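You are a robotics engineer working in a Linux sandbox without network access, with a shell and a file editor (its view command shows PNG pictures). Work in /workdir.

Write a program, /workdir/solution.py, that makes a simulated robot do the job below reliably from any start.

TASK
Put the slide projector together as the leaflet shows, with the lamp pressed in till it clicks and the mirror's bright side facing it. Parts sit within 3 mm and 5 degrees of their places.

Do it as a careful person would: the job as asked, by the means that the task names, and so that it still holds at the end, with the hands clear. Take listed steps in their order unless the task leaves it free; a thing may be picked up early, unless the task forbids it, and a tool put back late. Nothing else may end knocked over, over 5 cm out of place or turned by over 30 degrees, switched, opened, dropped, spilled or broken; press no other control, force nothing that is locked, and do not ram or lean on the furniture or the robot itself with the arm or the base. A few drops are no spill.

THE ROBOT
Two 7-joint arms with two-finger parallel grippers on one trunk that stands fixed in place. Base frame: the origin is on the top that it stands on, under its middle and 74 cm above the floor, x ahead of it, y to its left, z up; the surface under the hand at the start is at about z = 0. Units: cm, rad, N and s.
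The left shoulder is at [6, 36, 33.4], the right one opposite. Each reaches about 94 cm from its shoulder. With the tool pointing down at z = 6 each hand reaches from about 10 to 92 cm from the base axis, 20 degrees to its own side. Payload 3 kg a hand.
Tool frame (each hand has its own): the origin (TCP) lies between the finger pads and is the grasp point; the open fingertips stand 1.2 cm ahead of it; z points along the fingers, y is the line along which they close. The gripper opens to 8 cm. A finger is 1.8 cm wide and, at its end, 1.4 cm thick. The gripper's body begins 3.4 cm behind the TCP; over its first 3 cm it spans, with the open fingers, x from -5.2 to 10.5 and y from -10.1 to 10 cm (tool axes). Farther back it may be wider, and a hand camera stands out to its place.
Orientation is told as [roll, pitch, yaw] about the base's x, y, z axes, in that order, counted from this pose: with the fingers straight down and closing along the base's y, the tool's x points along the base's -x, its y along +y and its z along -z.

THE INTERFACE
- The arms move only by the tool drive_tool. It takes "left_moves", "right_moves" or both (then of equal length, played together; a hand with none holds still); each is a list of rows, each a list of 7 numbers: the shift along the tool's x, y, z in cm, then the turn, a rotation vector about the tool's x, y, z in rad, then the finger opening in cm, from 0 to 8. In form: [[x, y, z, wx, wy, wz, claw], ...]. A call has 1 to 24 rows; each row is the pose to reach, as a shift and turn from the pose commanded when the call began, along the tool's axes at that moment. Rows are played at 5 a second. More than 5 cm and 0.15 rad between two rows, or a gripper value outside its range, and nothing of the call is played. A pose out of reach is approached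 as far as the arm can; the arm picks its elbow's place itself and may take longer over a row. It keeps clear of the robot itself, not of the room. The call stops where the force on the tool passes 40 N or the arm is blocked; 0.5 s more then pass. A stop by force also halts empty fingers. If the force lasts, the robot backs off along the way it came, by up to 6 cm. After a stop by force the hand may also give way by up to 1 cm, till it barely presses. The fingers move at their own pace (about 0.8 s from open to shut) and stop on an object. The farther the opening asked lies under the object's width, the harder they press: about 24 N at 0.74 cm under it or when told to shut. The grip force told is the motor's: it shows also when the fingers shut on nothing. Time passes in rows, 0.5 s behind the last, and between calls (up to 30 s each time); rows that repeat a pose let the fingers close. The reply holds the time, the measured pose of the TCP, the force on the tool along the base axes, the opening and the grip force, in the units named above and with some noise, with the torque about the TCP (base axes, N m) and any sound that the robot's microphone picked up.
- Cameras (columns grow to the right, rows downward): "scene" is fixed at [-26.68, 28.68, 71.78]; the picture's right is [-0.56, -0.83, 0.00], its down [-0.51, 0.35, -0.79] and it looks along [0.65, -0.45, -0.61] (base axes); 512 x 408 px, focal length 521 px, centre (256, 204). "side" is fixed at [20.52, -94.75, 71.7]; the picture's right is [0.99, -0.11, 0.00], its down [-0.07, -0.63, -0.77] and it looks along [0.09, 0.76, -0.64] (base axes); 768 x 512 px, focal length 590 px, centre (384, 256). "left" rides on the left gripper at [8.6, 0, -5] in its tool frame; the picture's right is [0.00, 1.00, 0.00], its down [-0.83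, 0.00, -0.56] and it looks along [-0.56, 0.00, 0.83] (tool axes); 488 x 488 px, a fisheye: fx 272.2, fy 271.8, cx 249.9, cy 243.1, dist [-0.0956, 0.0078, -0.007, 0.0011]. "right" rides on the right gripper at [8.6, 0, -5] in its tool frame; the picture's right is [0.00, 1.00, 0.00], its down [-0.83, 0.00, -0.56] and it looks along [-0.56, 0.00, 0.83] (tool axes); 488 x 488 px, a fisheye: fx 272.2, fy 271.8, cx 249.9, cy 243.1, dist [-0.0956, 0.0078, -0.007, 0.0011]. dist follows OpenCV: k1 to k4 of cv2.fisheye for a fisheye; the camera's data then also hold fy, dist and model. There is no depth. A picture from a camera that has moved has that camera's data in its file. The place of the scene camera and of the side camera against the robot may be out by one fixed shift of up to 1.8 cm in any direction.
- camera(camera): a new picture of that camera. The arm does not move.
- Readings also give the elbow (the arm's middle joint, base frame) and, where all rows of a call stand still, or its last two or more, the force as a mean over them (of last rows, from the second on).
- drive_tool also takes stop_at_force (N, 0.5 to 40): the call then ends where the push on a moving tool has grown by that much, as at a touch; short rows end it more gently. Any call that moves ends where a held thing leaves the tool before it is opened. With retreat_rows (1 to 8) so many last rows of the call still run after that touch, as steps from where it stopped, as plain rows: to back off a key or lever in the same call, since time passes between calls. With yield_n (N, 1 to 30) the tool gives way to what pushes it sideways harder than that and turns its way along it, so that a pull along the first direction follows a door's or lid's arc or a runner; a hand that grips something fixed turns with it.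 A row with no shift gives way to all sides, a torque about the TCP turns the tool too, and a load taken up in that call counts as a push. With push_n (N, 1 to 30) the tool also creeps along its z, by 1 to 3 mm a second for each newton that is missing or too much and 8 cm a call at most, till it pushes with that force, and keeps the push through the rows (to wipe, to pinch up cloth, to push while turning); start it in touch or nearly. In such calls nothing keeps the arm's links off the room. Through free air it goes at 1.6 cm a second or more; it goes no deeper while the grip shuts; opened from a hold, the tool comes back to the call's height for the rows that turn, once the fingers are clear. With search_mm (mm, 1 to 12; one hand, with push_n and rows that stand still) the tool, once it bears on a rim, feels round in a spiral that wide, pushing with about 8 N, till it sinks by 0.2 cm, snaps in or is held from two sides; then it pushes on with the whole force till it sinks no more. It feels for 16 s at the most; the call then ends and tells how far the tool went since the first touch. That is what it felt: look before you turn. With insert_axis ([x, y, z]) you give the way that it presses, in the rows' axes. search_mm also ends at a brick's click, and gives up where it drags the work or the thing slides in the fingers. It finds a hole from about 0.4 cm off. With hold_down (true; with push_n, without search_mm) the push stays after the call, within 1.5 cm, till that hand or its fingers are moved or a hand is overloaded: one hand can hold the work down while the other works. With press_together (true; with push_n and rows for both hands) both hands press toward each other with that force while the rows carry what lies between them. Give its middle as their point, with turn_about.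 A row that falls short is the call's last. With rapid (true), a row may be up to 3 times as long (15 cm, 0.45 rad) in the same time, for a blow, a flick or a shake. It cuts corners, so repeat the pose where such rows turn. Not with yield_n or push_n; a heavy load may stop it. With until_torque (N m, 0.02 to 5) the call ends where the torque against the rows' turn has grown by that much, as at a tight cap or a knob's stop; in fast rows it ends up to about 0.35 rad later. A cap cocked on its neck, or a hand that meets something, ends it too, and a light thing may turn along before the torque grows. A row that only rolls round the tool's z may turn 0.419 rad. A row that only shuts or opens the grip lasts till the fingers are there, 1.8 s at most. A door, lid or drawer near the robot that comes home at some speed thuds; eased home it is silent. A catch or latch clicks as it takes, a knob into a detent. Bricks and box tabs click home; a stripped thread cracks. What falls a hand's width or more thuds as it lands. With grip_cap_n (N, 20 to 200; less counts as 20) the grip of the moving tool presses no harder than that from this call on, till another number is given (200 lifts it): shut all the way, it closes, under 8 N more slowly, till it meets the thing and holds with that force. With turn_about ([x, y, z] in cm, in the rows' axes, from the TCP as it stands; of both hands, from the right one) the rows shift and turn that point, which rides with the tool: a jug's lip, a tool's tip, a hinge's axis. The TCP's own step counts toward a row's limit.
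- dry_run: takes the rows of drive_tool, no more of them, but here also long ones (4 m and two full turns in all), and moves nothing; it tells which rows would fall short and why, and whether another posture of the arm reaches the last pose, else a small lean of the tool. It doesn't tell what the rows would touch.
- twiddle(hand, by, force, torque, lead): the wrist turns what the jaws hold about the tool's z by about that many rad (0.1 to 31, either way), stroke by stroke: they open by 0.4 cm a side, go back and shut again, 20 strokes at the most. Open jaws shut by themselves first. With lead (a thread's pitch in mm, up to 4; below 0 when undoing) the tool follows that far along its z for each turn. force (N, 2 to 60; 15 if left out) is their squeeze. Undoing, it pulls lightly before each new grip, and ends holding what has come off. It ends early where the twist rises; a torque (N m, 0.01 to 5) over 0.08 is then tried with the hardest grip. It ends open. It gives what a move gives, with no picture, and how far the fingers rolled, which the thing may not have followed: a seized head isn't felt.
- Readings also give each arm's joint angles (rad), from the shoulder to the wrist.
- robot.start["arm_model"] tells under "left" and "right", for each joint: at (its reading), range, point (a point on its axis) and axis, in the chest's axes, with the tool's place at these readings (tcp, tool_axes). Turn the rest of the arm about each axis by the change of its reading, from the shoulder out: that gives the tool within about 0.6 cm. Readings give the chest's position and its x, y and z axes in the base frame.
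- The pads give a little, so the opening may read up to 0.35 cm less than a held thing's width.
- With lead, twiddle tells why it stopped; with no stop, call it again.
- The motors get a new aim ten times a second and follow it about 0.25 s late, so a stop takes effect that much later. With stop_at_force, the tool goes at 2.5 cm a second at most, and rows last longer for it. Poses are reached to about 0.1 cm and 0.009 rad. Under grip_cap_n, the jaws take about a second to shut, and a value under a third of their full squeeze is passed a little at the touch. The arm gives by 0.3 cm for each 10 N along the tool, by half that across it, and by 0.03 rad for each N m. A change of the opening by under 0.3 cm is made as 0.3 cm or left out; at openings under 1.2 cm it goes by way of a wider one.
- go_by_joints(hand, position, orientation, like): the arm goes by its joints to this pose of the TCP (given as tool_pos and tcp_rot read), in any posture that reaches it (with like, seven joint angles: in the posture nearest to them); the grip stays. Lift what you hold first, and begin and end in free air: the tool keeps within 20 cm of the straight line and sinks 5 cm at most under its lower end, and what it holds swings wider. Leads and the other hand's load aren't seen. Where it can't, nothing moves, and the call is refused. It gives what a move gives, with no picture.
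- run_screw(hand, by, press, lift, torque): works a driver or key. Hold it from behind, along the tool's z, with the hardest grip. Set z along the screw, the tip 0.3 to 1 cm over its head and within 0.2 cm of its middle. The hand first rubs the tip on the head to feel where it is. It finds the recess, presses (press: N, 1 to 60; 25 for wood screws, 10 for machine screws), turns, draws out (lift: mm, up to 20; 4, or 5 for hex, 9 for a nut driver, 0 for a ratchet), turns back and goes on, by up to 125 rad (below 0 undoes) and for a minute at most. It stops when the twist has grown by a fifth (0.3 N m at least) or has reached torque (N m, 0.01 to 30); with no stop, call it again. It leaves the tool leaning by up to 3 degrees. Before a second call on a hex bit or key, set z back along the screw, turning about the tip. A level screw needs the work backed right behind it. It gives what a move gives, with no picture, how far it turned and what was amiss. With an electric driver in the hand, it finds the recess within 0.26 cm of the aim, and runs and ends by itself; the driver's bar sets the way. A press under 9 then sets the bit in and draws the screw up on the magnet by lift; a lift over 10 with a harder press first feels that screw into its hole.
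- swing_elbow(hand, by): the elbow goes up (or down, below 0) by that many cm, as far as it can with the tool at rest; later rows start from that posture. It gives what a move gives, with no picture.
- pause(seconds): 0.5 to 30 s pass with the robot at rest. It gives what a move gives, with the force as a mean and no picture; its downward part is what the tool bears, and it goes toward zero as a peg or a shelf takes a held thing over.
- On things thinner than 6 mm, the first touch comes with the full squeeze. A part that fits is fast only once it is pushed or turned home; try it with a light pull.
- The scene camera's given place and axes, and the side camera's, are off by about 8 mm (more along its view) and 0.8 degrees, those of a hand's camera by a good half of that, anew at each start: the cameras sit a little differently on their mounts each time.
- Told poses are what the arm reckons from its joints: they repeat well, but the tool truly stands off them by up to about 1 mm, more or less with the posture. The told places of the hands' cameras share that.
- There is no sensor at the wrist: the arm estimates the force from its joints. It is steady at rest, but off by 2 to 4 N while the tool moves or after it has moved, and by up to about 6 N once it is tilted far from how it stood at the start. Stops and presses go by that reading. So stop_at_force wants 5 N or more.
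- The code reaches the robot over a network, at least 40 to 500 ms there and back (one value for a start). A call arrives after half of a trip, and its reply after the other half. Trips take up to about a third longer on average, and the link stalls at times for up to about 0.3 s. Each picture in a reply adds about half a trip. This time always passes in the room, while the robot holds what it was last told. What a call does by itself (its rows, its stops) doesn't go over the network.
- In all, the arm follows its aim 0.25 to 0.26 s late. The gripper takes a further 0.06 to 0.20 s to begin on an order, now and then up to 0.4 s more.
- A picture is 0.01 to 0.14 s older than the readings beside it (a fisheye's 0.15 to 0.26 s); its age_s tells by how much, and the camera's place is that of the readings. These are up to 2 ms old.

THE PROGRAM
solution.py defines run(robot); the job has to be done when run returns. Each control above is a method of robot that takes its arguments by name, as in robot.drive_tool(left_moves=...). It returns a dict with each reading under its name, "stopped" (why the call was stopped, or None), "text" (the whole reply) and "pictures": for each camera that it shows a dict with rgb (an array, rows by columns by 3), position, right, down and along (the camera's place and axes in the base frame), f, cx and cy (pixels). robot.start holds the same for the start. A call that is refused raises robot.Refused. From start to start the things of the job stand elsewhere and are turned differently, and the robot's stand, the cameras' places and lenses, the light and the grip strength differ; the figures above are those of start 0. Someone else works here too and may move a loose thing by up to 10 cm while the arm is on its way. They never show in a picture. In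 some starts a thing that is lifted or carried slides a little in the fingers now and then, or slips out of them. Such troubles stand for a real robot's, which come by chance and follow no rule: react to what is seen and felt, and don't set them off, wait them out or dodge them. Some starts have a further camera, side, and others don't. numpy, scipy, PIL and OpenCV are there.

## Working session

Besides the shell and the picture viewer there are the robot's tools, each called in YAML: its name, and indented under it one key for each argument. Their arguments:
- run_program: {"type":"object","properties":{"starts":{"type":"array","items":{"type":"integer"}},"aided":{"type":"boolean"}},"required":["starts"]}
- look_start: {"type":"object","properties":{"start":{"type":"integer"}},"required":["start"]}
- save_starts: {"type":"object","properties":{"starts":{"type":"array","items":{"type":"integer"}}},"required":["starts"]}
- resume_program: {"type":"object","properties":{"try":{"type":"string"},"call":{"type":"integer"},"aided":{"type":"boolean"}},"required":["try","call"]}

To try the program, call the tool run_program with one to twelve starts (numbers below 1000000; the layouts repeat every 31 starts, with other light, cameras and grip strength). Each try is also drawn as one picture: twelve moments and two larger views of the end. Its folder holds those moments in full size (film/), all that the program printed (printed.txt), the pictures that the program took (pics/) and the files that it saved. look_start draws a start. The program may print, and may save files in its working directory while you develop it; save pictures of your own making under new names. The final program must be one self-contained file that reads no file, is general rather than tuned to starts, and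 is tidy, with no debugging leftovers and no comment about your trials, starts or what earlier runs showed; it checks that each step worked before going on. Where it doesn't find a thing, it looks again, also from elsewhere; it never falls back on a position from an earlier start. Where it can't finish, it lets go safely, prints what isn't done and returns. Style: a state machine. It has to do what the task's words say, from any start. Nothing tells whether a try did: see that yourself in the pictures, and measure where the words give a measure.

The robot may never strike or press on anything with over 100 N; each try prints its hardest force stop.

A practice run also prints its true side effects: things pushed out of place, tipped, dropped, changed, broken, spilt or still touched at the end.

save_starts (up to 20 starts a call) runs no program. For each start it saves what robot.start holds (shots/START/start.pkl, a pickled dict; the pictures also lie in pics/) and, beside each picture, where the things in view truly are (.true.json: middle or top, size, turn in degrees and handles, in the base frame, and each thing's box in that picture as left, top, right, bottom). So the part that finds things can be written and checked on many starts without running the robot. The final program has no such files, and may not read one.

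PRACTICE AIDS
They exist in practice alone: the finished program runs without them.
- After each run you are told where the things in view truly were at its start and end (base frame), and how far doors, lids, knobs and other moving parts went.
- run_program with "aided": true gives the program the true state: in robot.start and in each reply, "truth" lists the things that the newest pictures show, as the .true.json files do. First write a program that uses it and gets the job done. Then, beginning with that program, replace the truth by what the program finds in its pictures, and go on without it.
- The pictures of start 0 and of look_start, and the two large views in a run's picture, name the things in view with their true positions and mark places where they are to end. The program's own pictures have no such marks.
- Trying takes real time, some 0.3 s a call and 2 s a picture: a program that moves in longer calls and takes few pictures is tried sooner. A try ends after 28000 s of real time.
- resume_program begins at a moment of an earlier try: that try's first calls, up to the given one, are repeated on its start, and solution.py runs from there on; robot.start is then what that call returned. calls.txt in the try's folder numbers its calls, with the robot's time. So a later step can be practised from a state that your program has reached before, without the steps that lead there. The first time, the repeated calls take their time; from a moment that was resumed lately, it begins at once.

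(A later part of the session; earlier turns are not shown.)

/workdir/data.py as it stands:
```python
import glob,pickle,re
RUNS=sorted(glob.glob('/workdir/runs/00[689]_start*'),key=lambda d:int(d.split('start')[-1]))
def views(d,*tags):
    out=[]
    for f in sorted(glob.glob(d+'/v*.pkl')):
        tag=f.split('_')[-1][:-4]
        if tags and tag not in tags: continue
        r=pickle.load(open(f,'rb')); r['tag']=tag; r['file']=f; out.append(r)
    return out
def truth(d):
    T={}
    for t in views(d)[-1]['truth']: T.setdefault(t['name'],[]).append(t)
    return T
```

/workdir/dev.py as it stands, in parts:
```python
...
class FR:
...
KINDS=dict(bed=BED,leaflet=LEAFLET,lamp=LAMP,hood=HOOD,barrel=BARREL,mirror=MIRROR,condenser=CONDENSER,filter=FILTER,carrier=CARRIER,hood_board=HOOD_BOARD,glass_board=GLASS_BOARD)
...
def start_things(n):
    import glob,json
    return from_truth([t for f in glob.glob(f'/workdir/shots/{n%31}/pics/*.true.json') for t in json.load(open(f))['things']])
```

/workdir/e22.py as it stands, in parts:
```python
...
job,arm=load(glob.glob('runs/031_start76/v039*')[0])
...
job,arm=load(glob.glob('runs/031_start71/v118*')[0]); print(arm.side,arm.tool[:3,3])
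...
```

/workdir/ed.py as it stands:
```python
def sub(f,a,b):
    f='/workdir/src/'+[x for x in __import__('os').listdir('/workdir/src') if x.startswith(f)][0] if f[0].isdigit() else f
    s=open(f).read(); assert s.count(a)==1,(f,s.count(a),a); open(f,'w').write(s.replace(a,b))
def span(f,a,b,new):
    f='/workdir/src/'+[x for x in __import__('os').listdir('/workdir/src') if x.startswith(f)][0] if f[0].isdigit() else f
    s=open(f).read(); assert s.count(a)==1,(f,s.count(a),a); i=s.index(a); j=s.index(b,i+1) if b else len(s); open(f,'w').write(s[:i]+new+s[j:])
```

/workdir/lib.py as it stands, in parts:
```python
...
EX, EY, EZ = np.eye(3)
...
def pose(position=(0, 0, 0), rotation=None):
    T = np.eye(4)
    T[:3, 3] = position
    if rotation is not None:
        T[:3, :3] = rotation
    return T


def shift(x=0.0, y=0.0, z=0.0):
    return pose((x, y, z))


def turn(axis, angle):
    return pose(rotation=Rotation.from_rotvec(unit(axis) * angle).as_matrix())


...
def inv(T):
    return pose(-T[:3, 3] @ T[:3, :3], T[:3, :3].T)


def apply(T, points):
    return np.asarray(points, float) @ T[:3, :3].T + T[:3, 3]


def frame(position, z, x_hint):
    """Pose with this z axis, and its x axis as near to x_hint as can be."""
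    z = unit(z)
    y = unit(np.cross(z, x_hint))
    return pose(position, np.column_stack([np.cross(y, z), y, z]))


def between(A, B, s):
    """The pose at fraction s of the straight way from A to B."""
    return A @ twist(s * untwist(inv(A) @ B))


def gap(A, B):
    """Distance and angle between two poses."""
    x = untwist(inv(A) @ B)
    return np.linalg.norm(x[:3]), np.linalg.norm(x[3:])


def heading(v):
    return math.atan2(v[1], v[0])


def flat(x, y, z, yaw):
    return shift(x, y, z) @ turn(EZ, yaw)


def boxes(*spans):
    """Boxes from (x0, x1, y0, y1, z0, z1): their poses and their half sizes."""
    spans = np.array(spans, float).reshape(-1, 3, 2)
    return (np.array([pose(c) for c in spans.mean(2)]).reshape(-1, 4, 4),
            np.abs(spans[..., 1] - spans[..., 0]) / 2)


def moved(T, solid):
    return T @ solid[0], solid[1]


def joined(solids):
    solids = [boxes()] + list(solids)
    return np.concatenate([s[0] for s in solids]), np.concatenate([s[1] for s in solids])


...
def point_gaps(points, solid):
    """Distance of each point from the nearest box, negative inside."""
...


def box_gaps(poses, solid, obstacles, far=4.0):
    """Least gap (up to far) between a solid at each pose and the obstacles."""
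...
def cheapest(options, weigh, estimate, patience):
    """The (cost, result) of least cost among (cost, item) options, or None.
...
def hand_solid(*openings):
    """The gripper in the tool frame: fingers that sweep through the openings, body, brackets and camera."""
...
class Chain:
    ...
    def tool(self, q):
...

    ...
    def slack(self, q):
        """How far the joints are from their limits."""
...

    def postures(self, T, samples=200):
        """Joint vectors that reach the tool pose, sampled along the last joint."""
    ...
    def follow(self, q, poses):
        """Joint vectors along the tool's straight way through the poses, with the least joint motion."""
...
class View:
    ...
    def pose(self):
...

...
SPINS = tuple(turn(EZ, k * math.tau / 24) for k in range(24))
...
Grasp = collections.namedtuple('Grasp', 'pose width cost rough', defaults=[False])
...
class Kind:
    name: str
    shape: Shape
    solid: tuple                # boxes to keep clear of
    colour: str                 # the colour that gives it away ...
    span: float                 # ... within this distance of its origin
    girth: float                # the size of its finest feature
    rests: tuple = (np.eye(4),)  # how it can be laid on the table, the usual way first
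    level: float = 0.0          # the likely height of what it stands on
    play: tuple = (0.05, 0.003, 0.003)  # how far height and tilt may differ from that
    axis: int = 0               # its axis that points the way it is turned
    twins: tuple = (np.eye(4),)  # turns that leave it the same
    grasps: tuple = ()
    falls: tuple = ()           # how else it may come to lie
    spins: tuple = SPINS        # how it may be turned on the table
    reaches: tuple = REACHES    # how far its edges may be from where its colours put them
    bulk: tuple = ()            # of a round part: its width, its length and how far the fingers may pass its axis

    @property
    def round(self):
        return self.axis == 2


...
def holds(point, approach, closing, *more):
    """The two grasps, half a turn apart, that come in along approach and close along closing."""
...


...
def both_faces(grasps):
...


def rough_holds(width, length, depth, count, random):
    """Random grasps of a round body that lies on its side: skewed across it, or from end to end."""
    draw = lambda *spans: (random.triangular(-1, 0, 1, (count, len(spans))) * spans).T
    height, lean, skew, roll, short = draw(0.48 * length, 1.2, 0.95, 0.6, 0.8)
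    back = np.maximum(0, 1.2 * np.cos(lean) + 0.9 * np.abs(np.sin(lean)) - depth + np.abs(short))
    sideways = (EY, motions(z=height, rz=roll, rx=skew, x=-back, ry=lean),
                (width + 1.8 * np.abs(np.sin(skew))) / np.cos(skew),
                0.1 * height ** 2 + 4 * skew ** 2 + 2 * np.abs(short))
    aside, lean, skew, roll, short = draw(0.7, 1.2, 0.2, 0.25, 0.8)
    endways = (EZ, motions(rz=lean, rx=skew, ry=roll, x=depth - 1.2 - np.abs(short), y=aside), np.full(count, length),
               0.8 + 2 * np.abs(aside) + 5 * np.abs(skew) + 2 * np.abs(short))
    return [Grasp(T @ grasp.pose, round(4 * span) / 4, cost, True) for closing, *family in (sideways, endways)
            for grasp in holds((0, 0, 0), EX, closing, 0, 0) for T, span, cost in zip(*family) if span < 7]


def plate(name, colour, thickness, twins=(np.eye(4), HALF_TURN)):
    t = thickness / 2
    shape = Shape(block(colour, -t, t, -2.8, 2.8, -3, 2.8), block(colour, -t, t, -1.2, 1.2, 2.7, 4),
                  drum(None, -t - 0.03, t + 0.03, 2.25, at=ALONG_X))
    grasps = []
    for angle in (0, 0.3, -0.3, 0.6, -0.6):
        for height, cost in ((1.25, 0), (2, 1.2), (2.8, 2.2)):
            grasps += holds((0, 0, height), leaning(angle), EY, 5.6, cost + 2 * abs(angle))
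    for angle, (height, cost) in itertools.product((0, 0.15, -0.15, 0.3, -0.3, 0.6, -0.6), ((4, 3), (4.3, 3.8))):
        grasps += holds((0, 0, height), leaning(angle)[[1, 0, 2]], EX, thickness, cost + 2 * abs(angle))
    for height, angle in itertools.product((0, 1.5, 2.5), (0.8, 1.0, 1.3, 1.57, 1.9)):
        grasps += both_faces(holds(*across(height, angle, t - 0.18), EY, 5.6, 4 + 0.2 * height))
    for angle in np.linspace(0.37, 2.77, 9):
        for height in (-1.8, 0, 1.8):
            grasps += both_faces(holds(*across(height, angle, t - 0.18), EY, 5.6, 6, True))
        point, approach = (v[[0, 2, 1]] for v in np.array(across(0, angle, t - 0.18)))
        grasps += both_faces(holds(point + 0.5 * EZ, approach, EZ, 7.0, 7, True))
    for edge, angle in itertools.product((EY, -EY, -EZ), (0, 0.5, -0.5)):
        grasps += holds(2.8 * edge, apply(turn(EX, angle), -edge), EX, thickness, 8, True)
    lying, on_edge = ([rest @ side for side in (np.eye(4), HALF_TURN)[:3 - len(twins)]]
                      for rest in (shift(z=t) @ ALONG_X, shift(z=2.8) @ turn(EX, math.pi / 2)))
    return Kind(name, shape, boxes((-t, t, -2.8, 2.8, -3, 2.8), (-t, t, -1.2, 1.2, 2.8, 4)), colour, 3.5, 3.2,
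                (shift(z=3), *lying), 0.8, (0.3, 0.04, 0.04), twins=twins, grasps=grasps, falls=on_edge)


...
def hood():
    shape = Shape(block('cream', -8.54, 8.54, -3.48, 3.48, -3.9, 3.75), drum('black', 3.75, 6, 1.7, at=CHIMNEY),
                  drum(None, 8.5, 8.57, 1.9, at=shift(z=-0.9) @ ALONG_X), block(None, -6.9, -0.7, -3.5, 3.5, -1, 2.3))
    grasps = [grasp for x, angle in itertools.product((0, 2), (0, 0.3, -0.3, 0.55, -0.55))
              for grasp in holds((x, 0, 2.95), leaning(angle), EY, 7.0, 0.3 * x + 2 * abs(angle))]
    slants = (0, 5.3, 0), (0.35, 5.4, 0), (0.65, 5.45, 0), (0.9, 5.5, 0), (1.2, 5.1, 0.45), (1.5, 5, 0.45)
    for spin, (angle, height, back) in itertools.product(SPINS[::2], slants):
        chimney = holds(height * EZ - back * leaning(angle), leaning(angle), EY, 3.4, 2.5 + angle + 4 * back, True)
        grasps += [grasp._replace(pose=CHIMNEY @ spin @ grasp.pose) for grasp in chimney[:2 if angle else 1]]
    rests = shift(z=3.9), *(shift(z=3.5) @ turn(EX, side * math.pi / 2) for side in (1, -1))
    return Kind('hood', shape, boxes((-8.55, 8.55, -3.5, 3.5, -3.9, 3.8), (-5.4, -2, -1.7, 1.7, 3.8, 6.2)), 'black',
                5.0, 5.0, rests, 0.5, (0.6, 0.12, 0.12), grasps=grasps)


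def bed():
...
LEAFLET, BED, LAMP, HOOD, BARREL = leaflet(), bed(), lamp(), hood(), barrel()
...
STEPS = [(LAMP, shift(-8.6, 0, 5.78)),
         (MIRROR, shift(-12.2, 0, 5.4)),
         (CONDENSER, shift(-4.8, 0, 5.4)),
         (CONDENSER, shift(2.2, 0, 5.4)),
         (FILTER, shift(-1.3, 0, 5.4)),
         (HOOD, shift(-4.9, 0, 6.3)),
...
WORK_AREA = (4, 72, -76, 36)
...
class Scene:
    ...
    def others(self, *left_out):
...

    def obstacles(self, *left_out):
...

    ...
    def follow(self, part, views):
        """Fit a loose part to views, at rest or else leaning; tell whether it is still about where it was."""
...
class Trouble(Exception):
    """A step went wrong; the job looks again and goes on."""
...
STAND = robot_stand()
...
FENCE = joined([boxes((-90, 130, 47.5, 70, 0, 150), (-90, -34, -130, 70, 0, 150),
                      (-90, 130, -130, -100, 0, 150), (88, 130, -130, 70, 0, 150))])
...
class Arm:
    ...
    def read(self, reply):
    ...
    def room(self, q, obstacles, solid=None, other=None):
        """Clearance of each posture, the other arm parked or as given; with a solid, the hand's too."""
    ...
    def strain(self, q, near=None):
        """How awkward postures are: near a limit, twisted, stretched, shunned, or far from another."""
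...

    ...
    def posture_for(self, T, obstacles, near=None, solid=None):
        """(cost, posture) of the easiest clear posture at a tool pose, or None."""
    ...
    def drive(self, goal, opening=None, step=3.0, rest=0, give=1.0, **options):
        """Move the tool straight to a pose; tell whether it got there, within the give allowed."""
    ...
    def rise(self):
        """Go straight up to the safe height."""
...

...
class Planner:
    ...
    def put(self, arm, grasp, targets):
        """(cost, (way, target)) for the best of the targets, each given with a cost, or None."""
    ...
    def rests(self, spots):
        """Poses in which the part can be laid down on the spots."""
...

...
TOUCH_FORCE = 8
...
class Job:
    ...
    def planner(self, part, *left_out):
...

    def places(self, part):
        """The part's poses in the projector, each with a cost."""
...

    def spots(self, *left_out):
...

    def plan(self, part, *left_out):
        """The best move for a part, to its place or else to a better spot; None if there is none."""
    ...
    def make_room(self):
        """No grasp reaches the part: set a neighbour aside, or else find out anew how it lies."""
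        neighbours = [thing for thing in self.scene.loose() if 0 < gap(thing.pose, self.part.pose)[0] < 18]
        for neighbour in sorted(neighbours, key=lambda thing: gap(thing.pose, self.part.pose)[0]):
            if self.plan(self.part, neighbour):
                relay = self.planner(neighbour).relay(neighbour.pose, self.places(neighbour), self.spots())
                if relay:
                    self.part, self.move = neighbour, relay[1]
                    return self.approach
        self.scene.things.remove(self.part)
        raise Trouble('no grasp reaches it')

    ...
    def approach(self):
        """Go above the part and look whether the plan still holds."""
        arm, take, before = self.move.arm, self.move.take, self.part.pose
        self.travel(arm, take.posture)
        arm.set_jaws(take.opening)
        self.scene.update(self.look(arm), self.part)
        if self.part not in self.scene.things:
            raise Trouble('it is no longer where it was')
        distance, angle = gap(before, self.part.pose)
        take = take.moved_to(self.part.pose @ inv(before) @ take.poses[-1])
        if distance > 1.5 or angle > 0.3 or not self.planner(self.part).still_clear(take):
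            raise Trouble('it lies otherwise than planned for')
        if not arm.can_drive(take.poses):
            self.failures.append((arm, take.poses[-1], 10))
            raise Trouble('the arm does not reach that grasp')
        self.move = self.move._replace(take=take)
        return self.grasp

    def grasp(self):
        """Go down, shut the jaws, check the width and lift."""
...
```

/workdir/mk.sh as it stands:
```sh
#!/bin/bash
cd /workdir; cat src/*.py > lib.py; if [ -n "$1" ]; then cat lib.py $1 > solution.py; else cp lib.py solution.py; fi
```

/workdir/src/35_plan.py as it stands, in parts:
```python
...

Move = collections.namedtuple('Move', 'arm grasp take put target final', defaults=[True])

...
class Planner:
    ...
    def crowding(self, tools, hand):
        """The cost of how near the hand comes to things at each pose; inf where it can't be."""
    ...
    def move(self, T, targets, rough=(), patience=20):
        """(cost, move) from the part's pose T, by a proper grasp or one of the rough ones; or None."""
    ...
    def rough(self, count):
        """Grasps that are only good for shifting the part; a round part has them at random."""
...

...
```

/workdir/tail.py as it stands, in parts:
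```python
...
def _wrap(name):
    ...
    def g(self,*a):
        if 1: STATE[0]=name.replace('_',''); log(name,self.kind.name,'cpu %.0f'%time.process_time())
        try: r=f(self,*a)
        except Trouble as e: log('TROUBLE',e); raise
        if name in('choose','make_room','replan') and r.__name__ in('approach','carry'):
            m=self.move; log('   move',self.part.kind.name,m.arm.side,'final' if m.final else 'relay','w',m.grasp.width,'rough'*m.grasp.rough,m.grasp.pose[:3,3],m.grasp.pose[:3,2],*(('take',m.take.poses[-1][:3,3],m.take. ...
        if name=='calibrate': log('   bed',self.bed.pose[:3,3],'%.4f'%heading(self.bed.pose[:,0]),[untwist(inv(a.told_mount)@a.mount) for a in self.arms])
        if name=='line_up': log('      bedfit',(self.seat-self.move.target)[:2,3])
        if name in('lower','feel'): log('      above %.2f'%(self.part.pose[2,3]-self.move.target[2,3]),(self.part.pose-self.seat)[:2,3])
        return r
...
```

View /workdir/chk172.png

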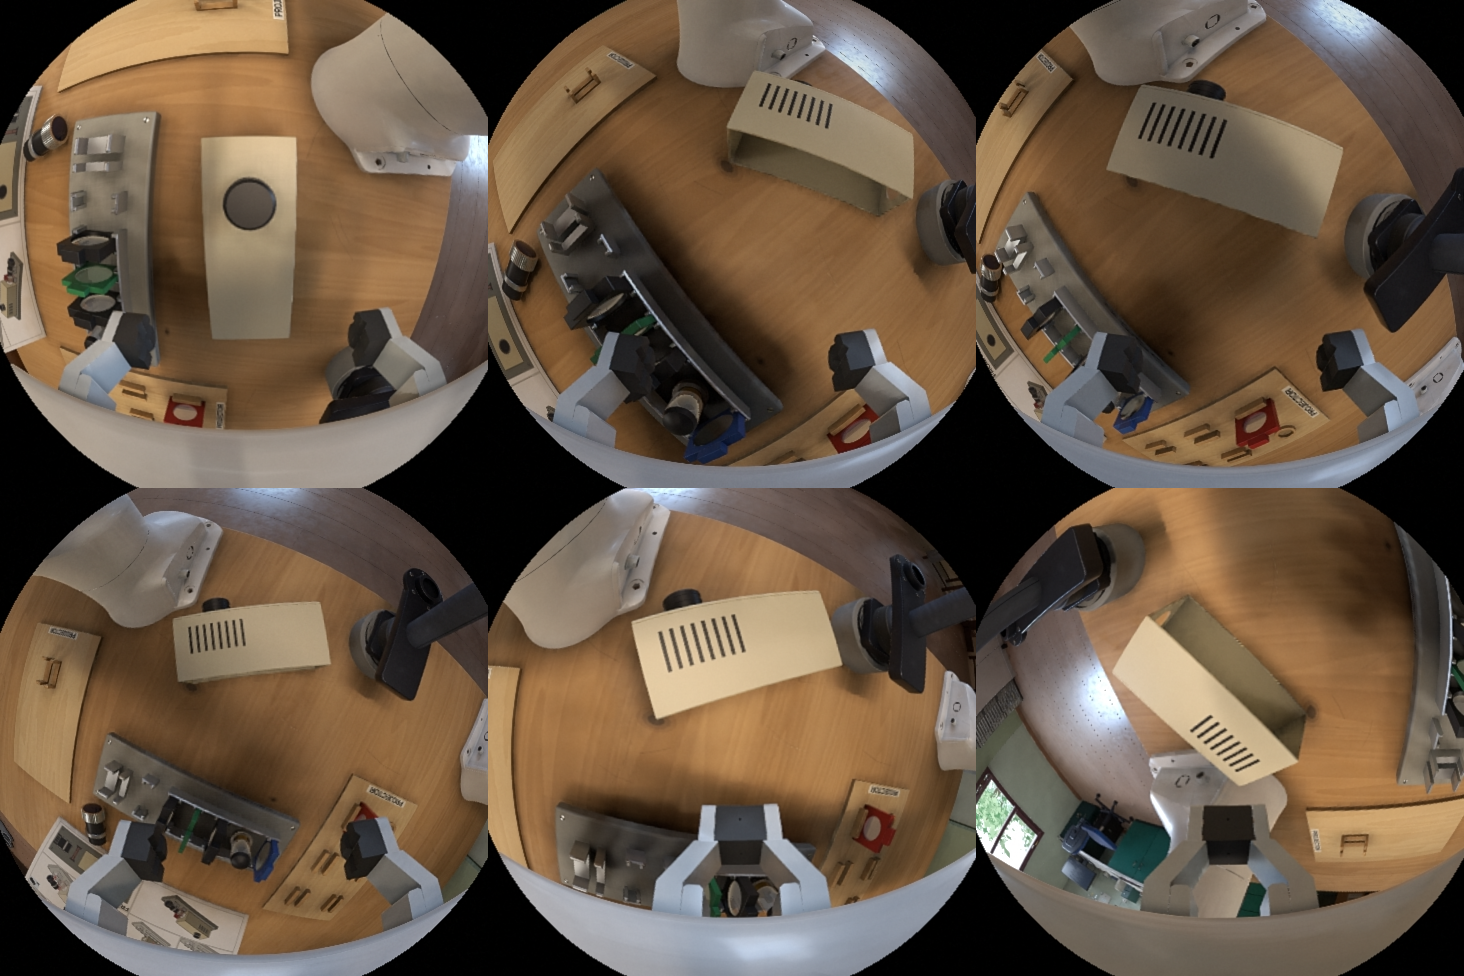

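```bash
cd /workdir; cp -r src src_v2; cat ed.py; nproc; free -g | head -2; cat > e43.py <<'E'
# coverage of plans for fallen parts
from dev import *
import sys, multiprocessing as mp
def setup(n, name):
    j=Job(FR(n)); th=start_things(n); j.scene.things=th; j.bed=[t for t in th if t.kind is BED][0]
    kind=KINDS[name]
    for k,(kd,goal) in enumerate(STEPS):
        if kd is kind: break
        p=[t for t in th if t.kind is kd and not t.fitted][0]; p.pose=j.bed.pose@goal; p.fitted=True; j.fitted[k]=p
    j.part=[t for t in th if t.kind is kind and not t.fitted][0]
    return j
def case(a):
    name,seed=a; r=np.random.default_rng(seed)
    for _ in range(50):
        n=int(r.integers(31))
        try: j=setup(n,name); break
        except IndexError: pass
    p=j.part; kind=p.kind; home=p.pose[:2,3].copy(); goal=j.bed.pose[:2,3]
    obs=joined([j.scene.obstacles(p),STAND])
    while True:
        c=home+r.uniform()*(goal-home)+r.normal(0,9,2); rest=kind.rests[r.integers(1,len(kind.rests))]
        for lev in (0,0.8):
            T=flat(*c,lev,r.uniform(0,6.28))@rest
            ok=box_gaps((shift(z=.1)@T)[None],kind.solid,obs)[0]>0.03 and c[0]>3 and (lev==0 or point_gaps(np.array([[*c,.4]]),obs)[0]<0)
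            if ok: break
        if ok: break
    p.pose=T; t0=time.time(); m=j.plan(p); how='plan'
    if not m:
        try: j.make_room(); m=j.move; how='aside' if j.part is not p else 'drag'
        except Trouble: how='NONE'
    return name,seed,n,how,T[:3,3].round(1),round(math.degrees(heading(T[:,2]))),round(time.time()-t0), (m.arm.side,(m.target-T)[:2,3].round(0),round(gap(m.target,T)[1],1)) if how=='drag' else ''
if __name__=='__main__':
    name=sys.argv[1]; seeds=eval(sys.argv[2])
    with mp.Pool(int(sys.argv[3])) as P: R=P.map(case,[(name,s) for s in seeds],1)
    import collections; print(name,collections.Counter(r[3] for r in R),'max s',max(r[6] for r in R))
    for r in R:
        if r[3]!='plan': print(*r)
E
export OMP_NUM_THREADS=1 OPENBLAS_NUM_THREADS=1; timeout 570 python e43.py hood "range(60)" 4
```

```text
def sub(f,a,b):
    f='/workdir/src/'+[x for x in __import__('os').listdir('/workdir/src') if x.startswith(f)][0] if f[0].isdigit() else f
    s=open(f).read(); assert s.count(a)==1,(f,s.count(a),a); open(f,'w').write(s.replace(a,b))
def span(f,a,b,new):
    f='/workdir/src/'+[x for x in __import__('os').listdir('/workdir/src') if x.startswith(f)][0] if f[0].isdigit() else f
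    s=open(f).read(); assert s.count(a)==1,(f,s.count(a),a); i=s.index(a); j=s.index(b,i+1) if b else len(s); open(f,'w').write(s[:i]+new+s[j:])
2
               total        used        free      shared  buff/cache   available
Mem:               3           0           3           0           0           3
hood Counter({'plan': 48, 'NONE': 10, 'aside': 2}) max s 34
hood 1 14 NONE [ 34.1 -45.2   4.3] 171 13 
hood 2 25 NONE [ 27.7 -47.3   4.3] -144 19 
hood 6 13 aside [ 41.1 -46.4   4.3] -169 23 
hood 9 13 NONE [ 44.7 -44.4   4.3] 55 17 
hood 11 4 NONE [ 19.5 -21.5   3.5] -32 9 
hood 15 28 aside [ 35.1 -40.4   4.3] -160 34 
hood 25 15 NONE [ 25.7 -81.3   3.5] -89 9 
hood 31 17 NONE [  8.3 -18.4   3.5] 105 8 
hood 33 27 NONE [  9.2 -54.6   3.5] 8 13 
hood 46 15 NONE [ 12.1 -62.5   4.3] 87 8 
hood 47 3 NONE [ 42.1 -49.8   4.3] -165 8 
hood 54 6 NONE [ 10.6 -18.5   3.5] -154 8 
```

```bash
cd /workdir; python - <<'E'
from ed import *
sub('25',"""    falls: tuple = ()           # how else it may come to lie
""","""    presses: tuple = ()         # where two fingertips can press on it to drag it
    falls: tuple = ()           # how else it may come to lie
""")
sub('25',"""def rough_holds(width""","""def presses(face, depth, along):
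    \"\"\"Two fingertips set on either of two opposite faces, so far from the part's origin.\"\"\"
    closings = [apply(turn(face, angle), along) for angle in np.arange(4) * math.pi / 4]
    return [press for side, closing in itertools.product((face, -face), closings)
            for press in holds((depth + 1.2) * side, -side, closing, 3.6, 0, True)]


def rough_holds(width""")
sub('25',"twins=twins, grasps=grasps, falls=on_edge)","twins=twins, grasps=grasps,\n                presses=presses(EX, t, EY), falls=on_edge)")
sub('25',"(0.6, 0.12, 0.12), grasps=grasps)","(0.6, 0.12, 0.12), grasps=grasps, presses=presses(EY, 3.5, EX))")
sub('35',"""Move = collections.namedtuple(""","""# A move that has no way down to put the part drags it there instead.
Move = collections.namedtuple(""")
s=open('src/35_plan.py').read().rstrip('\n')+'''

    def slides(self, T):
        """The poses to which the part can be slid, each with a cost that falls with the room there."""
        steps = list(itertools.product((4, 8, 12), SPINS[::2], (0, 0.5, -0.5, 1, -1)))
        ends = [pose(T[:3, 3] + length * way[:3, 0]) @ turn(EZ, yaw) @ pose(rotation=T[:3, :3])
                for length, way, yaw in steps]
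        paths = np.array([shift(z=0.5) @ between(T, end, s) for end in ends for s in np.linspace(0, 1, 9)])
        sides = joined([self.obstacles, STAND, FENCE])
        gaps = box_gaps(paths, self.kind.solid, sides).reshape(len(ends), -1)
        x0, x1, y0, y1 = np.add(WORK_AREA, (10, -10, 10, -10))
        return [(0.1 * length + abs(yaw) - room[-1], end) for (length, _, yaw), end, room in zip(steps, ends, gaps)
                if room.min() > min(room[0], 0.4) - 0.1 and x0 < end[0, 3] < x1 and y0 < end[1, 3] < y1]

    def drag(self, T, targets, spots):
        """(cost, move) that draws the part, under two fingertips, to where a grasp gets at it; or None."""
        presses = [press for press in self.kind.presses
                   if np.isfinite(self.crowding((T @ press.pose)[None], hand_solid(press.width))[0])]
        takes = [(*take, arm, press) for press in presses for arm in self.arms
                 for take in [self.way(arm, T, press, press.width, (0,))] if take]
        if not takes:
            return None
        stops = self.stops(targets, spots)

        def follows(take, arm, end):
            path = arm.chain.follow(take.posture, [*take.poses[1:], end, shift(z=6) @ end])
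            return (path is not None and arm.chain.slack(path).min() > 0.05
                    and arm.room(path, self.obstacles).min() > 0.7
                    and np.isfinite(self.crowding(arm.chain.tool(path), take.hand)).all())

        def weigh(end):
            onward = self.move(end, stops, self.rough(0), patience=3)
            for cost, take, arm, press in sorted(takes, key=lambda take: take[0]) if onward else ():
                if follows(take, arm, end @ press.pose):
                    return cost + onward[0], Move(arm, press, take, None, end, False)
            return None

        return cheapest(self.slides(T), weigh, lambda end: 0, 12)


'''
open('src/35_plan.py','w').write(s)
sub('40',"set a neighbour aside, or else find out anew how it lies.","set a neighbour aside, drag it out, or else find out anew how it lies.")
sub('40',"""        self.scene.things.remove(self.part)
        raise Trouble('no grasp reaches it')""","""        drag = self.planner(self.part).drag(self.part.pose, self.places(self.part), self.spots(self.part))
        if drag:
            self.move = drag[1]
            return self.approach
        self.scene.things.remove(self.part)
        raise Trouble('no grasp reaches it')""")
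sub('40',"""        return self.grasp

""","""        return self.grasp if self.move.put else self.drag

    def drag(self):
        \"\"\"Press the fingertips on the part and draw it out of its corner; then see where it has got to.\"\"\"
        arm, (hover, above, contact) = self.move.arm, self.move.take.poses
        arm.drive(hover)
        arm.drive(above, step=0.5, stop_at_force=TOUCH_FORCE)
        arm.drive(shift(z=-0.8) @ contact, step=0.2, stop_at_force=TOUCH_FORCE)
        if abs(arm.tool[2, 3] - contact[2, 3]) < 0.6:
            end = self.move.target @ self.move.grasp.pose
            arm.drive(shift(z=arm.aim[2, 3] - end[2, 3]) @ end, step=0.55, give=2, push_n=TOUCH_FORCE)
        arm.aim = arm.tool
        arm.rise()
        self.part.pose = arm.tool @ inv(contact) @ self.part.pose
        self.scene.things.remove(self.part)
        return self.seek

""")
E
./mk.sh; export OMP_NUM_THREADS=1 OPENBLAS_NUM_THREADS=1; timeout 570 python e43.py hood "[1,2,9,11,25,31,33,46,47,54]" 2
```

```text
hood Counter({'NONE': 7, 'drag': 3}) max s 11
hood 1 14 NONE [ 34.1 -45.2   4.3] 171 7 
hood 2 25 NONE [ 27.7 -47.3   4.3] -144 10 
hood 9 13 drag [ 44.7 -44.4   4.3] 55 11 ('right', array([-4., -7.]), np.float64(0.0))
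hood 11 4 drag [ 19.5 -21.5   3.5] -32 6 ('left', array([-4.,  7.]), np.float64(0.5))
hood 25 15 NONE [ 25.7 -81.3   3.5] -89 6 
hood 31 17 NONE [  8.3 -18.4   3.5] 105 4 
hood 33 27 NONE [  9.2 -54.6   3.5] 8 7 
hood 46 15 NONE [ 12.1 -62.5   4.3] 87 4 
hood 47 3 drag [ 42.1 -49.8   4.3] -165 6 ('right', array([ 7., -4.]), np.float64(0.0))
hood 54 6 NONE [ 10.6 -18.5   3.5] -154 4 
```

```bash
cd /workdir; python - <<'E'
s=open('e43.py').read()
s=s.replace("    p.pose=T; t0","    p.pose=T\n    if DBG: return j\n    t0").replace("def case(a):","def case(a,DBG=False):")
open('e43.py','w').write(s)
E
cat > e44.py <<'E'
from e43 import *
for seed in eval(sys.argv[2]):
    j=case((sys.argv[1],seed),True); p=j.part; T=p.pose; P=j.planner(p)
    pr=[g for g in p.kind.presses if (T@g.pose)[2,2]<0]
    cr=[P.crowding((T@g.pose)[None],hand_solid(g.width))[0] for g in pr]
    tk=[[bool(P.way(a,T,g,g.width,(0,))) for g in pr] for a in j.arms]
    sl=P.slides(T)
    print(seed,T[:3,3],'crowd',np.array(cr),'takes',np.array(tk).astype(int).tolist(),'slides',len(sl),'gap0',box_gaps((shift(z=.5)@T)[None],p.kind.solid,joined([P.obstacles,STAND,FENCE])))
    st=P.stops(j.places(p),j.spots(p)); print('   stops',len(st),'onward',sum(bool(P.move(e,st,P.rough(0),patience=1)) for c,e in sorted(sl,key=lambda x:x[0])[:12]),'of 12', [(t.kind.name,t.pose[:2,3].round()) for t in j.scene.others(p) if gap(t.pose,T)[0]<20])
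E
export OMP_NUM_THREADS=1; python e44.py hood "[1,2,25,31,33,46,54]"
```

```text
1 [ 34.104 -45.229   4.3  ] crowd [0. 0. 0. 0. 0. 0. 0. 0.] takes [[0, 0, 0, 0, 0, 0, 0, 0], [0, 0, 0, 0, 0, 0, 0, 0]] slides 39 gap0 [0.5]
   stops 38 onward 8 of 12 [('hood board', array([ 33., -50.]))]
2 [ 27.745 -47.335   4.3  ] crowd [0. 0. 0. 0. 0. 0. 0. 0.] takes [[0, 0, 0, 0, 0, 0, 0, 0], [0, 0, 0, 0, 0, 0, 0, 0]] slides 5 gap0 [0.446]
   stops 30 onward 4 of 12 [('lens barrel', array([ 17., -47.])), ('hood board', array([ 31., -55.]))]
25 [ 25.713 -81.278   3.5  ] crowd [0. 0. 0. 0. 0. 0. 0. 0.] takes [[0, 0, 0, 0, 0, 0, 0, 0], [1, 1, 1, 1, 1, 1, 1, 1]] slides 0 gap0 [4.]
   stops 9 onward 0 of 12 []
31 [  8.314 -18.407   3.5  ] crowd [ 0. inf  0. inf inf inf inf inf] takes [[0, 0, 0, 0, 0, 0, 0, 0], [0, 0, 0, 0, 0, 0, 0, 0]] slides 20 gap0 [2.015]
   stops 33 onward 8 of 12 []
33 [  9.234 -54.563   3.5  ] crowd [inf inf  0. inf  0. inf inf  0.] takes [[0, 0, 0, 0, 0, 0, 0, 0], [0, 0, 0, 0, 0, 0, 0, 0]] slides 0 gap0 [0.459]
   stops 29 onward 0 of 12 [('lens barrel', array([ 18., -45.]))]
46 [ 12.118 -62.526   4.3  ] crowd [0. 0. 0. 0. 0. 0. 0. 0.] takes [[0, 0, 0, 0, 0, 0, 0, 0], [0, 0, 0, 0, 0, 0, 0, 0]] slides 9 gap0 [0.5]
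   stops 9 onward 8 of 12 [('hood board', array([ 23., -55.]))]
54 [ 10.559 -18.478   3.5  ] crowd [inf inf  0. inf  0. inf inf inf] takes [[0, 0, 0, 0, 0, 0, 0, 0], [0, 0, 0, 0, 0, 0, 0, 0]] slides 43 gap0 [2.173]
   stops 15 onward 1 of 12 []
```

```bash
cd /workdir; cat > e45.py <<'E'
from e43 import *
for seed in eval(sys.argv[2]):
    j=case((sys.argv[1],seed),True); p=j.part; T=p.pose; P=j.planner(p)
    pr=[g for g in p.kind.presses if (T@g.pose)[2,2]<0]
    for a in j.arms:
        out=[]
        for g in pr:
            X=T@g.pose; q=a.chain.postures(X); q=q[(a.chain.slack(q)>.06)&(q[:,3]>.75)]
            out.append('%d/%.1f'%(len(q),a.room(q,P.obstacles).max() if len(q) else -9))
        print(seed,a.side,X[:3,3],out)
E
export OMP_NUM_THREADS=1; python e45.py hood "[1,2,31,33,46,54]"
```

```text
1 left [ 34.104 -45.229   9.   ] ['0/-9.0', '0/-9.0', '0/-9.0', '0/-9.0', '0/-9.0', '0/-9.0', '0/-9.0', '0/-9.0']
1 right [ 34.104 -45.229   9.   ] ['103/14.8', '94/8.4', '123/10.3', '117/10.4', '102/9.6', '96/9.8', '129/10.2', '128/12.2']
2 left [ 27.745 -47.335   9.   ] ['0/-9.0', '0/-9.0', '0/-9.0', '0/-9.0', '0/-9.0', '0/-9.0', '0/-9.0', '0/-9.0']
2 right [ 27.745 -47.335   9.   ] ['112/4.6', '94/4.8', '112/4.4', '73/4.5', '86/4.3', '112/8.5', '90/3.5', '112/9.6']
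31 left [  8.314 -18.407   8.2  ] ['100/-0.2', '87/-2.6', '99/-0.2', '60/-2.6', '101/-2.1', '59/-2.3', '102/-2.1', '102/-2.3']
31 right [  8.314 -18.407   8.2  ] ['80/1.7', '60/-2.6', '81/1.7', '57/-2.6', '69/-2.1', '81/-2.3', '64/-2.1', '81/-2.3']
33 left [  9.234 -54.563   8.2  ] ['0/-9.0', '0/-9.0', '0/-9.0', '0/-9.0', '0/-9.0', '0/-9.0', '0/-9.0', '0/-9.0']
33 right [  9.234 -54.563   8.2  ] ['101/-0.9', '55/-0.7', '101/1.5', '103/0.9', '105/3.6', '64/-2.2', '94/0.5', '102/0.9']
46 left [ 12.118 -62.526   9.   ] ['0/-9.0', '0/-9.0', '0/-9.0', '0/-9.0', '0/-9.0', '0/-9.0', '0/-9.0', '0/-9.0']
46 right [ 12.118 -62.526   9.   ] ['76/6.1', '102/12.3', '101/7.4', '88/7.6', '100/7.1', '68/7.3', '104/11.5', '84/7.1']
54 left [ 10.559 -18.478   8.2  ] ['99/-0.4', '54/-0.0', '103/0.8', '54/-3.0', '98/0.8', '98/0.6', '99/-1.6', '98/-1.4']
54 right [ 10.559 -18.478   8.2  ] ['80/-0.4', '85/-0.0', '84/2.4', '32/-3.0', '84/1.3', '86/0.6', '84/-1.6', '59/-1.4']
```

```bash
cd /workdir; cat > e45.py <<'E'
from e43 import *
for seed in eval(sys.argv[2]):
    j=case((sys.argv[1],seed),True); p=j.part; at=p.pose; P=j.planner(p); arm=j.arms[1]
    for g in [g for g in p.kind.presses if (at@g.pose)[2,2]<0][:3]:
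        T,load=at@g.pose,moved(inv(g.pose),p.kind.solid); po=arm.posture_for(T,P.obstacles)
        if po is None: print(seed,'no posture'); continue
        hand=hand_solid(g.width); poses=[shift(z=2)@T,shift(z=12.2)@T]; path=arm.chain.follow(po[1],poses)
        print(seed,po[1],path is None or (arm.chain.slack(path).min().round(2),arm.room(path,P.obstacles).min().round(2),box_gaps(arm.chain.tool(path),hand,P.around).min().round(2),arm.room(path[-1],P.obstacles,joined([hand,load]))), T[:3,:3].round(2).tolist())
E
export OMP_NUM_THREADS=1; python e45.py hood "[1,2,31,46,54]"
```

```text
1 [-1.017  0.338  0.858  2.544  2.522 -0.446  0.533] (np.float64(-0.49), np.float64(9.27), np.float64(4.0), array([4.])) [[0.99, -0.15, -0.0], [-0.15, -0.99, 0.0], [-0.0, 0.0, -1.0]]
1 [-1.021  0.339  0.862  2.545  2.518 -0.447 -2.604] (np.float64(-0.5), np.float64(3.92), np.float64(4.0), array([3.923])) [[-0.99, 0.15, -0.0], [0.15, 0.99, 0.0], [0.0, 0.0, -1.0]]
1 [ 0.389  0.34  -0.865  2.545 -2.516 -0.448 -1.66 ] (np.float64(-0.5), np.float64(4.92), np.float64(4.0), array([4.])) [[0.8, 0.59, -0.0], [0.59, -0.8, 0.0], [-0.0, -0.0, -1.0]]
2 [ 0.387  0.244 -1.047  2.712 -2.523 -0.369 -1.854] (np.float64(-0.17), np.float64(-0.6), np.float64(4.0), array([-0.57])) [[0.81, 0.58, -0.0], [0.58, -0.81, -0.0], [-0.0, 0.0, -1.0]]
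2 [ 0.391  0.245 -1.052  2.713 -2.519 -0.37   1.283] (np.float64(-0.17), np.float64(-0.42), np.float64(4.0), array([-0.381])) [[-0.81, -0.58, -0.0], [-0.58, 0.81, -0.0], [0.0, 0.0, -1.0]]
2 [-1.348  0.244  1.048  2.712  2.522 -0.369 -1.132] (np.float64(-0.17), np.float64(-0.29), np.float64(4.0), array([-0.243])) [[0.16, 0.99, -0.0], [0.99, -0.16, -0.0], [-0.0, -0.0, -1.0]]
31 [ 0.403  0.102  1.215  2.894  2.715 -0.233  0.2  ] (np.float64(-0.17), np.float64(-0.06), np.float64(4.0), array([0.324])) [[-0.26, 0.97, -0.0], [0.97, 0.26, 0.0], [0.0, 0.0, -1.0]]
31 no posture
31 [ 0.41   0.101  1.206  2.893  2.721 -0.232  0.978] (np.float64(-0.16), np.float64(-3.12), np.float64(4.0), array([-3.062])) [[0.5, 0.87, -0.0], [0.87, -0.5, 0.0], [0.0, -0.0, -1.0]]
46 [-2.113  0.294  0.936  2.624  2.519 -0.411 -2.132] (np.float64(-0.51), np.float64(2.83), np.float64(4.0), array([2.833])) [[0.06, 1.0, 0.0], [1.0, -0.06, 0.0], [0.0, 0.0, -1.0]]
46 [-0.58   0.292 -0.929  2.623 -2.525 -0.41  -0.438] (np.float64(-0.62), np.float64(6.23), np.float64(4.0), array([4.])) [[-0.06, -1.0, 0.0], [-1.0, 0.06, 0.0], [-0.0, 0.0, -1.0]]
46 [-0.577  0.293 -0.933  2.623 -2.522 -0.411 -2.798] (np.float64(-0.56), np.float64(1.78), np.float64(4.0), array([1.831])) [[0.75, 0.67, 0.0], [0.67, -0.75, 0.0], [0.0, -0.0, -1.0]]
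54 no posture
54 no posture
54 [ 0.222  0.127  1.311  2.9    2.604 -0.242  0.811] (np.float64(-0.17), np.float64(-0.59), np.float64(4.0), array([-0.479])) [[0.32, 0.95, -0.0], [0.95, -0.32, -0.0], [-0.0, -0.0, -1.0]]
```

```bash
cd /workdir; cat > e46.py <<'E'
from e43 import *
j=case(('hood',1),True); p=j.part; at=p.pose; P=j.planner(p); arm=j.arms[1]
print(arm.chain.low,arm.chain.high)
g=[g for g in p.kind.presses if (at@g.pose)[2,2]<0][0]
T=at@g.pose; q=arm.chain.postures(T); q=q[(arm.chain.slack(q)>.06)]; c=arm.strain(q); o=np.argsort(c)
for k in o[::8]: print(q[k],c[k].round(2),arm.chain.slack(q[k]).round(2))
E
python e46.py
```

```text
[-2.862 -1.728 -2.862  0.105 -2.862 -0.576 -3.648] [2.862 1.728 2.862 3.037 2.862 3.124 2.077]
[-1.017  0.338  0.858  2.544  2.522 -0.446  0.533] 1.81 0.13
[-0.97   0.324  0.8    2.536  2.573 -0.438  0.478] 1.85 0.14
[-0.921  0.312  0.739  2.529  2.623 -0.43   0.422] 1.96 0.15
[-0.896  0.306  0.708  2.525  2.648 -0.427  0.394] 2.04 0.15
[ 0.881 -0.384 -1.515  2.95  -1.087  0.437 -2.576] 2.1 0.09
[ 0.817 -0.274 -1.409  2.974 -0.92   0.343 -2.687] 2.14 0.06
[-0.845  0.296  0.645  2.519  2.698 -0.421  0.339] 2.25 0.16
[-2.251  0.422  1.605  2.944 -1.131  0.47  -2.548] 2.43 0.09
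[-2.305  0.297  1.702  2.968 -0.961  0.362 -2.659] 2.73 0.07
[ 1.951 -0.413 -2.071  2.582  2.314 -0.498  0.755] 3.41 0.08
[ 2.148 -0.331 -2.313  2.54   2.547 -0.442  0.506] 3.67 0.13
[-2.636 -0.386  2.133  2.569 -2.379 -0.479 -1.021] 4.16 0.1
[ 2.323 -0.291 -2.529  2.516  2.722 -0.418  0.311] 4.86 0.14
```

```bash
cd /workdir; python - <<'E'
from ed import *
span('25','def presses(','def rough_holds','''def presses(depth, offsets=(0,)):
    """Two fingertips set on the face at x = depth or on the opposite one, at these offsets along y."""
    return both_faces([Grasp(shift(depth + 1.2 * math.cos(lean) + 0.9 * abs(math.sin(lean)), offset)
                             @ frame((0, 0, 0), -EX, EZ) @ spin @ turn(EY, lean), 3.6, 2 * abs(lean) + abs(offset), True)
                       for offset, spin, lean in itertools.product(offsets, SPINS[::2], (0, 0.35, -0.35, 0.7, -0.7))])


''')
sub('25',"presses=presses(EX, t, EY)","presses=presses(t)")
sub('25',"""    return Kind('hood', shape,""","""    on_walls = [press._replace(pose=SPINS[6] @ press.pose) for press in presses(3.5, (0, 3, -3))]
    return Kind('hood', shape,""")
sub('25',"presses=presses(EY, 3.5, EX))","presses=on_walls)")
span('35','    def drag(self',None,'''    def drag(self, T, targets, spots):
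        """(cost, move) that draws the part, under two fingertips, to where a grasp gets at it; or None."""
        takes = [(press.cost + take[0], arm, press, take[1]) for press in self.kind.presses
                 if np.isfinite(self.crowding((T @ press.pose)[None], hand_solid(press.width)))
                 for arm in self.arms for take in [self.way(arm, T, press, press.width, (0,))] if take]
        if not takes:
            return None
        takes, stops = sorted(takes, key=lambda take: take[0]), self.stops(targets, spots)

        def follows(arm, take, end):
            path = arm.chain.follow(take.posture, [*take.poses[1:], end, shift(z=6) @ end])
            return (path is not None and arm.chain.slack(path).min() > 0.05
                    and arm.room(path, self.obstacles).min() > 0.7
                    and np.isfinite(self.crowding(arm.chain.tool(path), take.hand)).all())

        def weigh(end):
            onward = self.move(end, stops, self.rough(0), patience=3)
            for cost, arm, press, take in takes[:30] if onward else ():
                if follows(arm, take, end @ press.pose):
                    return cost + onward[0], Move(arm, press, take, None, end, False)
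            return None

        return cheapest(self.slides(T), weigh, lambda end: 0, 12)


''')
E
./mk.sh; export OMP_NUM_THREADS=1 OPENBLAS_NUM_THREADS=1; timeout 570 python e43.py hood "[1,2,9,11,25,31,33,46,47,54]" 2
```

```text
hood Counter({'drag': 7, 'NONE': 3}) max s 14
hood 1 14 drag [ 34.1 -45.2   4.3] 171 13 ('right', array([12.,  0.]), np.float64(0.0))
hood 2 25 drag [ 27.7 -47.3   4.3] -144 14 ('right', array([8., 0.]), np.float64(1.0))
hood 9 13 drag [ 44.7 -44.4   4.3] 55 13 ('right', array([-4., -7.]), np.float64(0.0))
hood 11 4 drag [ 19.5 -21.5   3.5] -32 8 ('left', array([-4.,  7.]), np.float64(0.5))
hood 25 15 NONE [ 25.7 -81.3   3.5] -89 9 
hood 31 17 drag [  8.3 -18.4   3.5] 105 10 ('right', array([7., 4.]), np.float64(1.0))
hood 33 27 NONE [  9.2 -54.6   3.5] 8 9 
hood 46 15 drag [ 12.1 -62.5   4.3] 87 9 ('right', array([ 2., -3.]), np.float64(0.5))
hood 47 3 drag [ 42.1 -49.8   4.3] -165 9 ('right', array([ 7., -4.]), np.float64(0.0))
hood 54 6 NONE [ 10.6 -18.5   3.5] -154 4 
```

```bash
cd /workdir; python - <<'E'
from ed import *
span('35','    def slides(self','    def drag(self','''    def slides(self, T):
        """The poses to which the part can be slid, each with a cost that falls with the room there."""
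        steps = list(itertools.product((4, 8, 12), SPINS[::2], (0, 0.5, -0.5, 1, -1)))
        ends = np.array([pose(T[:3, 3] + length * way[:3, 0]) @ turn(EZ, yaw) @ pose(rotation=T[:3, :3])
                         for length, way, yaw in steps])
        paths = np.array([shift(z=0.5) @ between(T, end, s) for end in ends for s in np.linspace(0, 1, 9)])
        gaps = box_gaps(paths, self.kind.solid, joined([self.obstacles, STAND, FENCE])).reshape(len(ends), -1)
        astray = point_gaps(paths[:, :3, 3], boxes((*WORK_AREA, -50, 50))).reshape(len(ends), -1)
        return [(0.1 * length + abs(yaw) - room[-1], end) for (length, _, yaw), end, room, out in
                zip(steps, ends, gaps, astray) if room.min() > min(room[0], 0.4) - 0.1 and out[-1] < max(out[0] - 2, -10)]

''')
s=open('tail.py').read()
s=s.replace("""'put',m.put.poses[-1][:3,3],m.put.poses[-1][:3,2],m.put.opening)""","""*(('put',m.put.poses[-1][:3,3],m.put.poses[-1][:3,2],m.put.opening) if m.put else ('DRAG',m.target[:3,3],heading(m.target[:,0]))))""")
open('tail.py','w').write(s)
E
./mk.sh tail.py; export OMP_NUM_THREADS=1 OPENBLAS_NUM_THREADS=1; timeout 570 python e43.py hood "[25,33,54]" 2; python e44.py hood "[54]" | cut -c1-900
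```

```text
hood Counter({'NONE': 2, 'drag': 1}) max s 9
hood 25 15 drag [ 25.7 -81.3   3.5] -89 9 ('right', array([0., 8.]), np.float64(0.0))
hood 33 27 NONE [  9.2 -54.6   3.5] 8 9 
hood 54 6 NONE [ 10.6 -18.5   3.5] -154 5 
54 [ 10.559 -18.478   3.5  ] crowd [  inf 0.      inf 0.      inf   inf   inf   inf   inf   inf   inf   inf   inf   inf   inf 0.      inf 0.      inf 0.02  0.      inf 0.      inf 0.    0.      inf 0.      inf 0.      inf   inf 0.
   inf 0.      inf   inf   inf   inf   inf   inf   inf   inf   inf   inf   inf 0.      inf 0.      inf   inf   inf   inf 0.      inf   inf   inf   inf 0.      inf 0.    0.      inf 0.      inf   inf
   inf   inf 0.      inf   inf   inf 0.      inf 0.    0.      inf 0.889   inf   inf 0.    0.    0.085   inf 0.085 0.      inf 0.      inf 0.    0.      inf 0.      inf 0.      inf   inf 0.      inf
 0.      inf 0.      inf 0.      inf 0.    0.      inf 0.      inf   inf 0.      inf 0.837   inf   inf 0.      inf 0.      inf   inf   inf   inf 0.      inf   inf   inf   inf   inf   inf   inf   inf
   inf   inf   inf   inf   inf   inf   inf 0.    0.      inf 0.      inf 0.    0.      inf 0.      inf 0.      inf   inf 0.      inf 0.      inf   inf   inf   inf   inf   inf   inf   inf   inf   inf
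   inf   inf   inf 0.      inf   inf   inf   inf 0.      inf   inf   inf   inf 0.      inf] takes [[0, 0, 0, 0, 0, 0, 0, 0, 0, 0, 0, 0, 0, 0, 0, 0, 0, 0, 0, 0, 0, 0, 0, 0, 0, 0, 0, 0, 0, 0, 0, 0, 0, 0, 0, 0, 0, 0, 0, 0, 0, 0, 0, 0, 0, 0, 0, 0, 0, 0, 0, 0, 0, 0, 0, 0, 0, 0, 0, 0, 0, 0, 0, 0, 0, 0, 0, 0, 0, 0, 0, 0, 0, 0, 0, 0, 0, 0, 0, 0, 0, 0, 0, 0, 0, 0, 0, 0, 0, 0, 0, 0, 0, 0, 0, 0, 0, 0, 0, 0, 0, 0, 0, 0, 0, 0, 0, 0, 0, 0, 0, 0, 0, 0, 0, 0, 0, 0, 0, 0, 0, 0, 0, 0, 0, 0, 0, 0, 0, 0, 0, 0, 0, 0, 0, 0, 0, 0, 0, 0, 0, 0, 0, 0, 0, 0, 0, 0, 0, 0, 0, 0, 0, 0, 0, 0, 0, 0, 0, 0, 0, 0, 0, 0, 0, 0, 0, 0, 0, 0, 0, 0, 0, 0, 0, 0, 0, 0, 0, 0], [0, 0, 0, 0, 0, 0, 0, 0, 0, 0, 0, 0, 0, 0, 0, 0, 0, 0, 0, 0, 0, 0, 0, 0, 0, 0, 0, 0, 0, 0, 0, 0, 0, 0, 0, 0, 0, 0, 0, 0, 0, 0, 0, 0, 0, 0, 0, 0, 0, 0, 0, 0, 0, 0, 0, 0, 0, 0, 0, 0, 0, 0, 0, 0, 0, 0, 0, 0, 0, 0, 0, 0, 0, 0, 0, 0, 0, 0, 0, 0, 0, 0, 0, 0, 0, 0, 
   stops 15 onward 1 of 12 []
```

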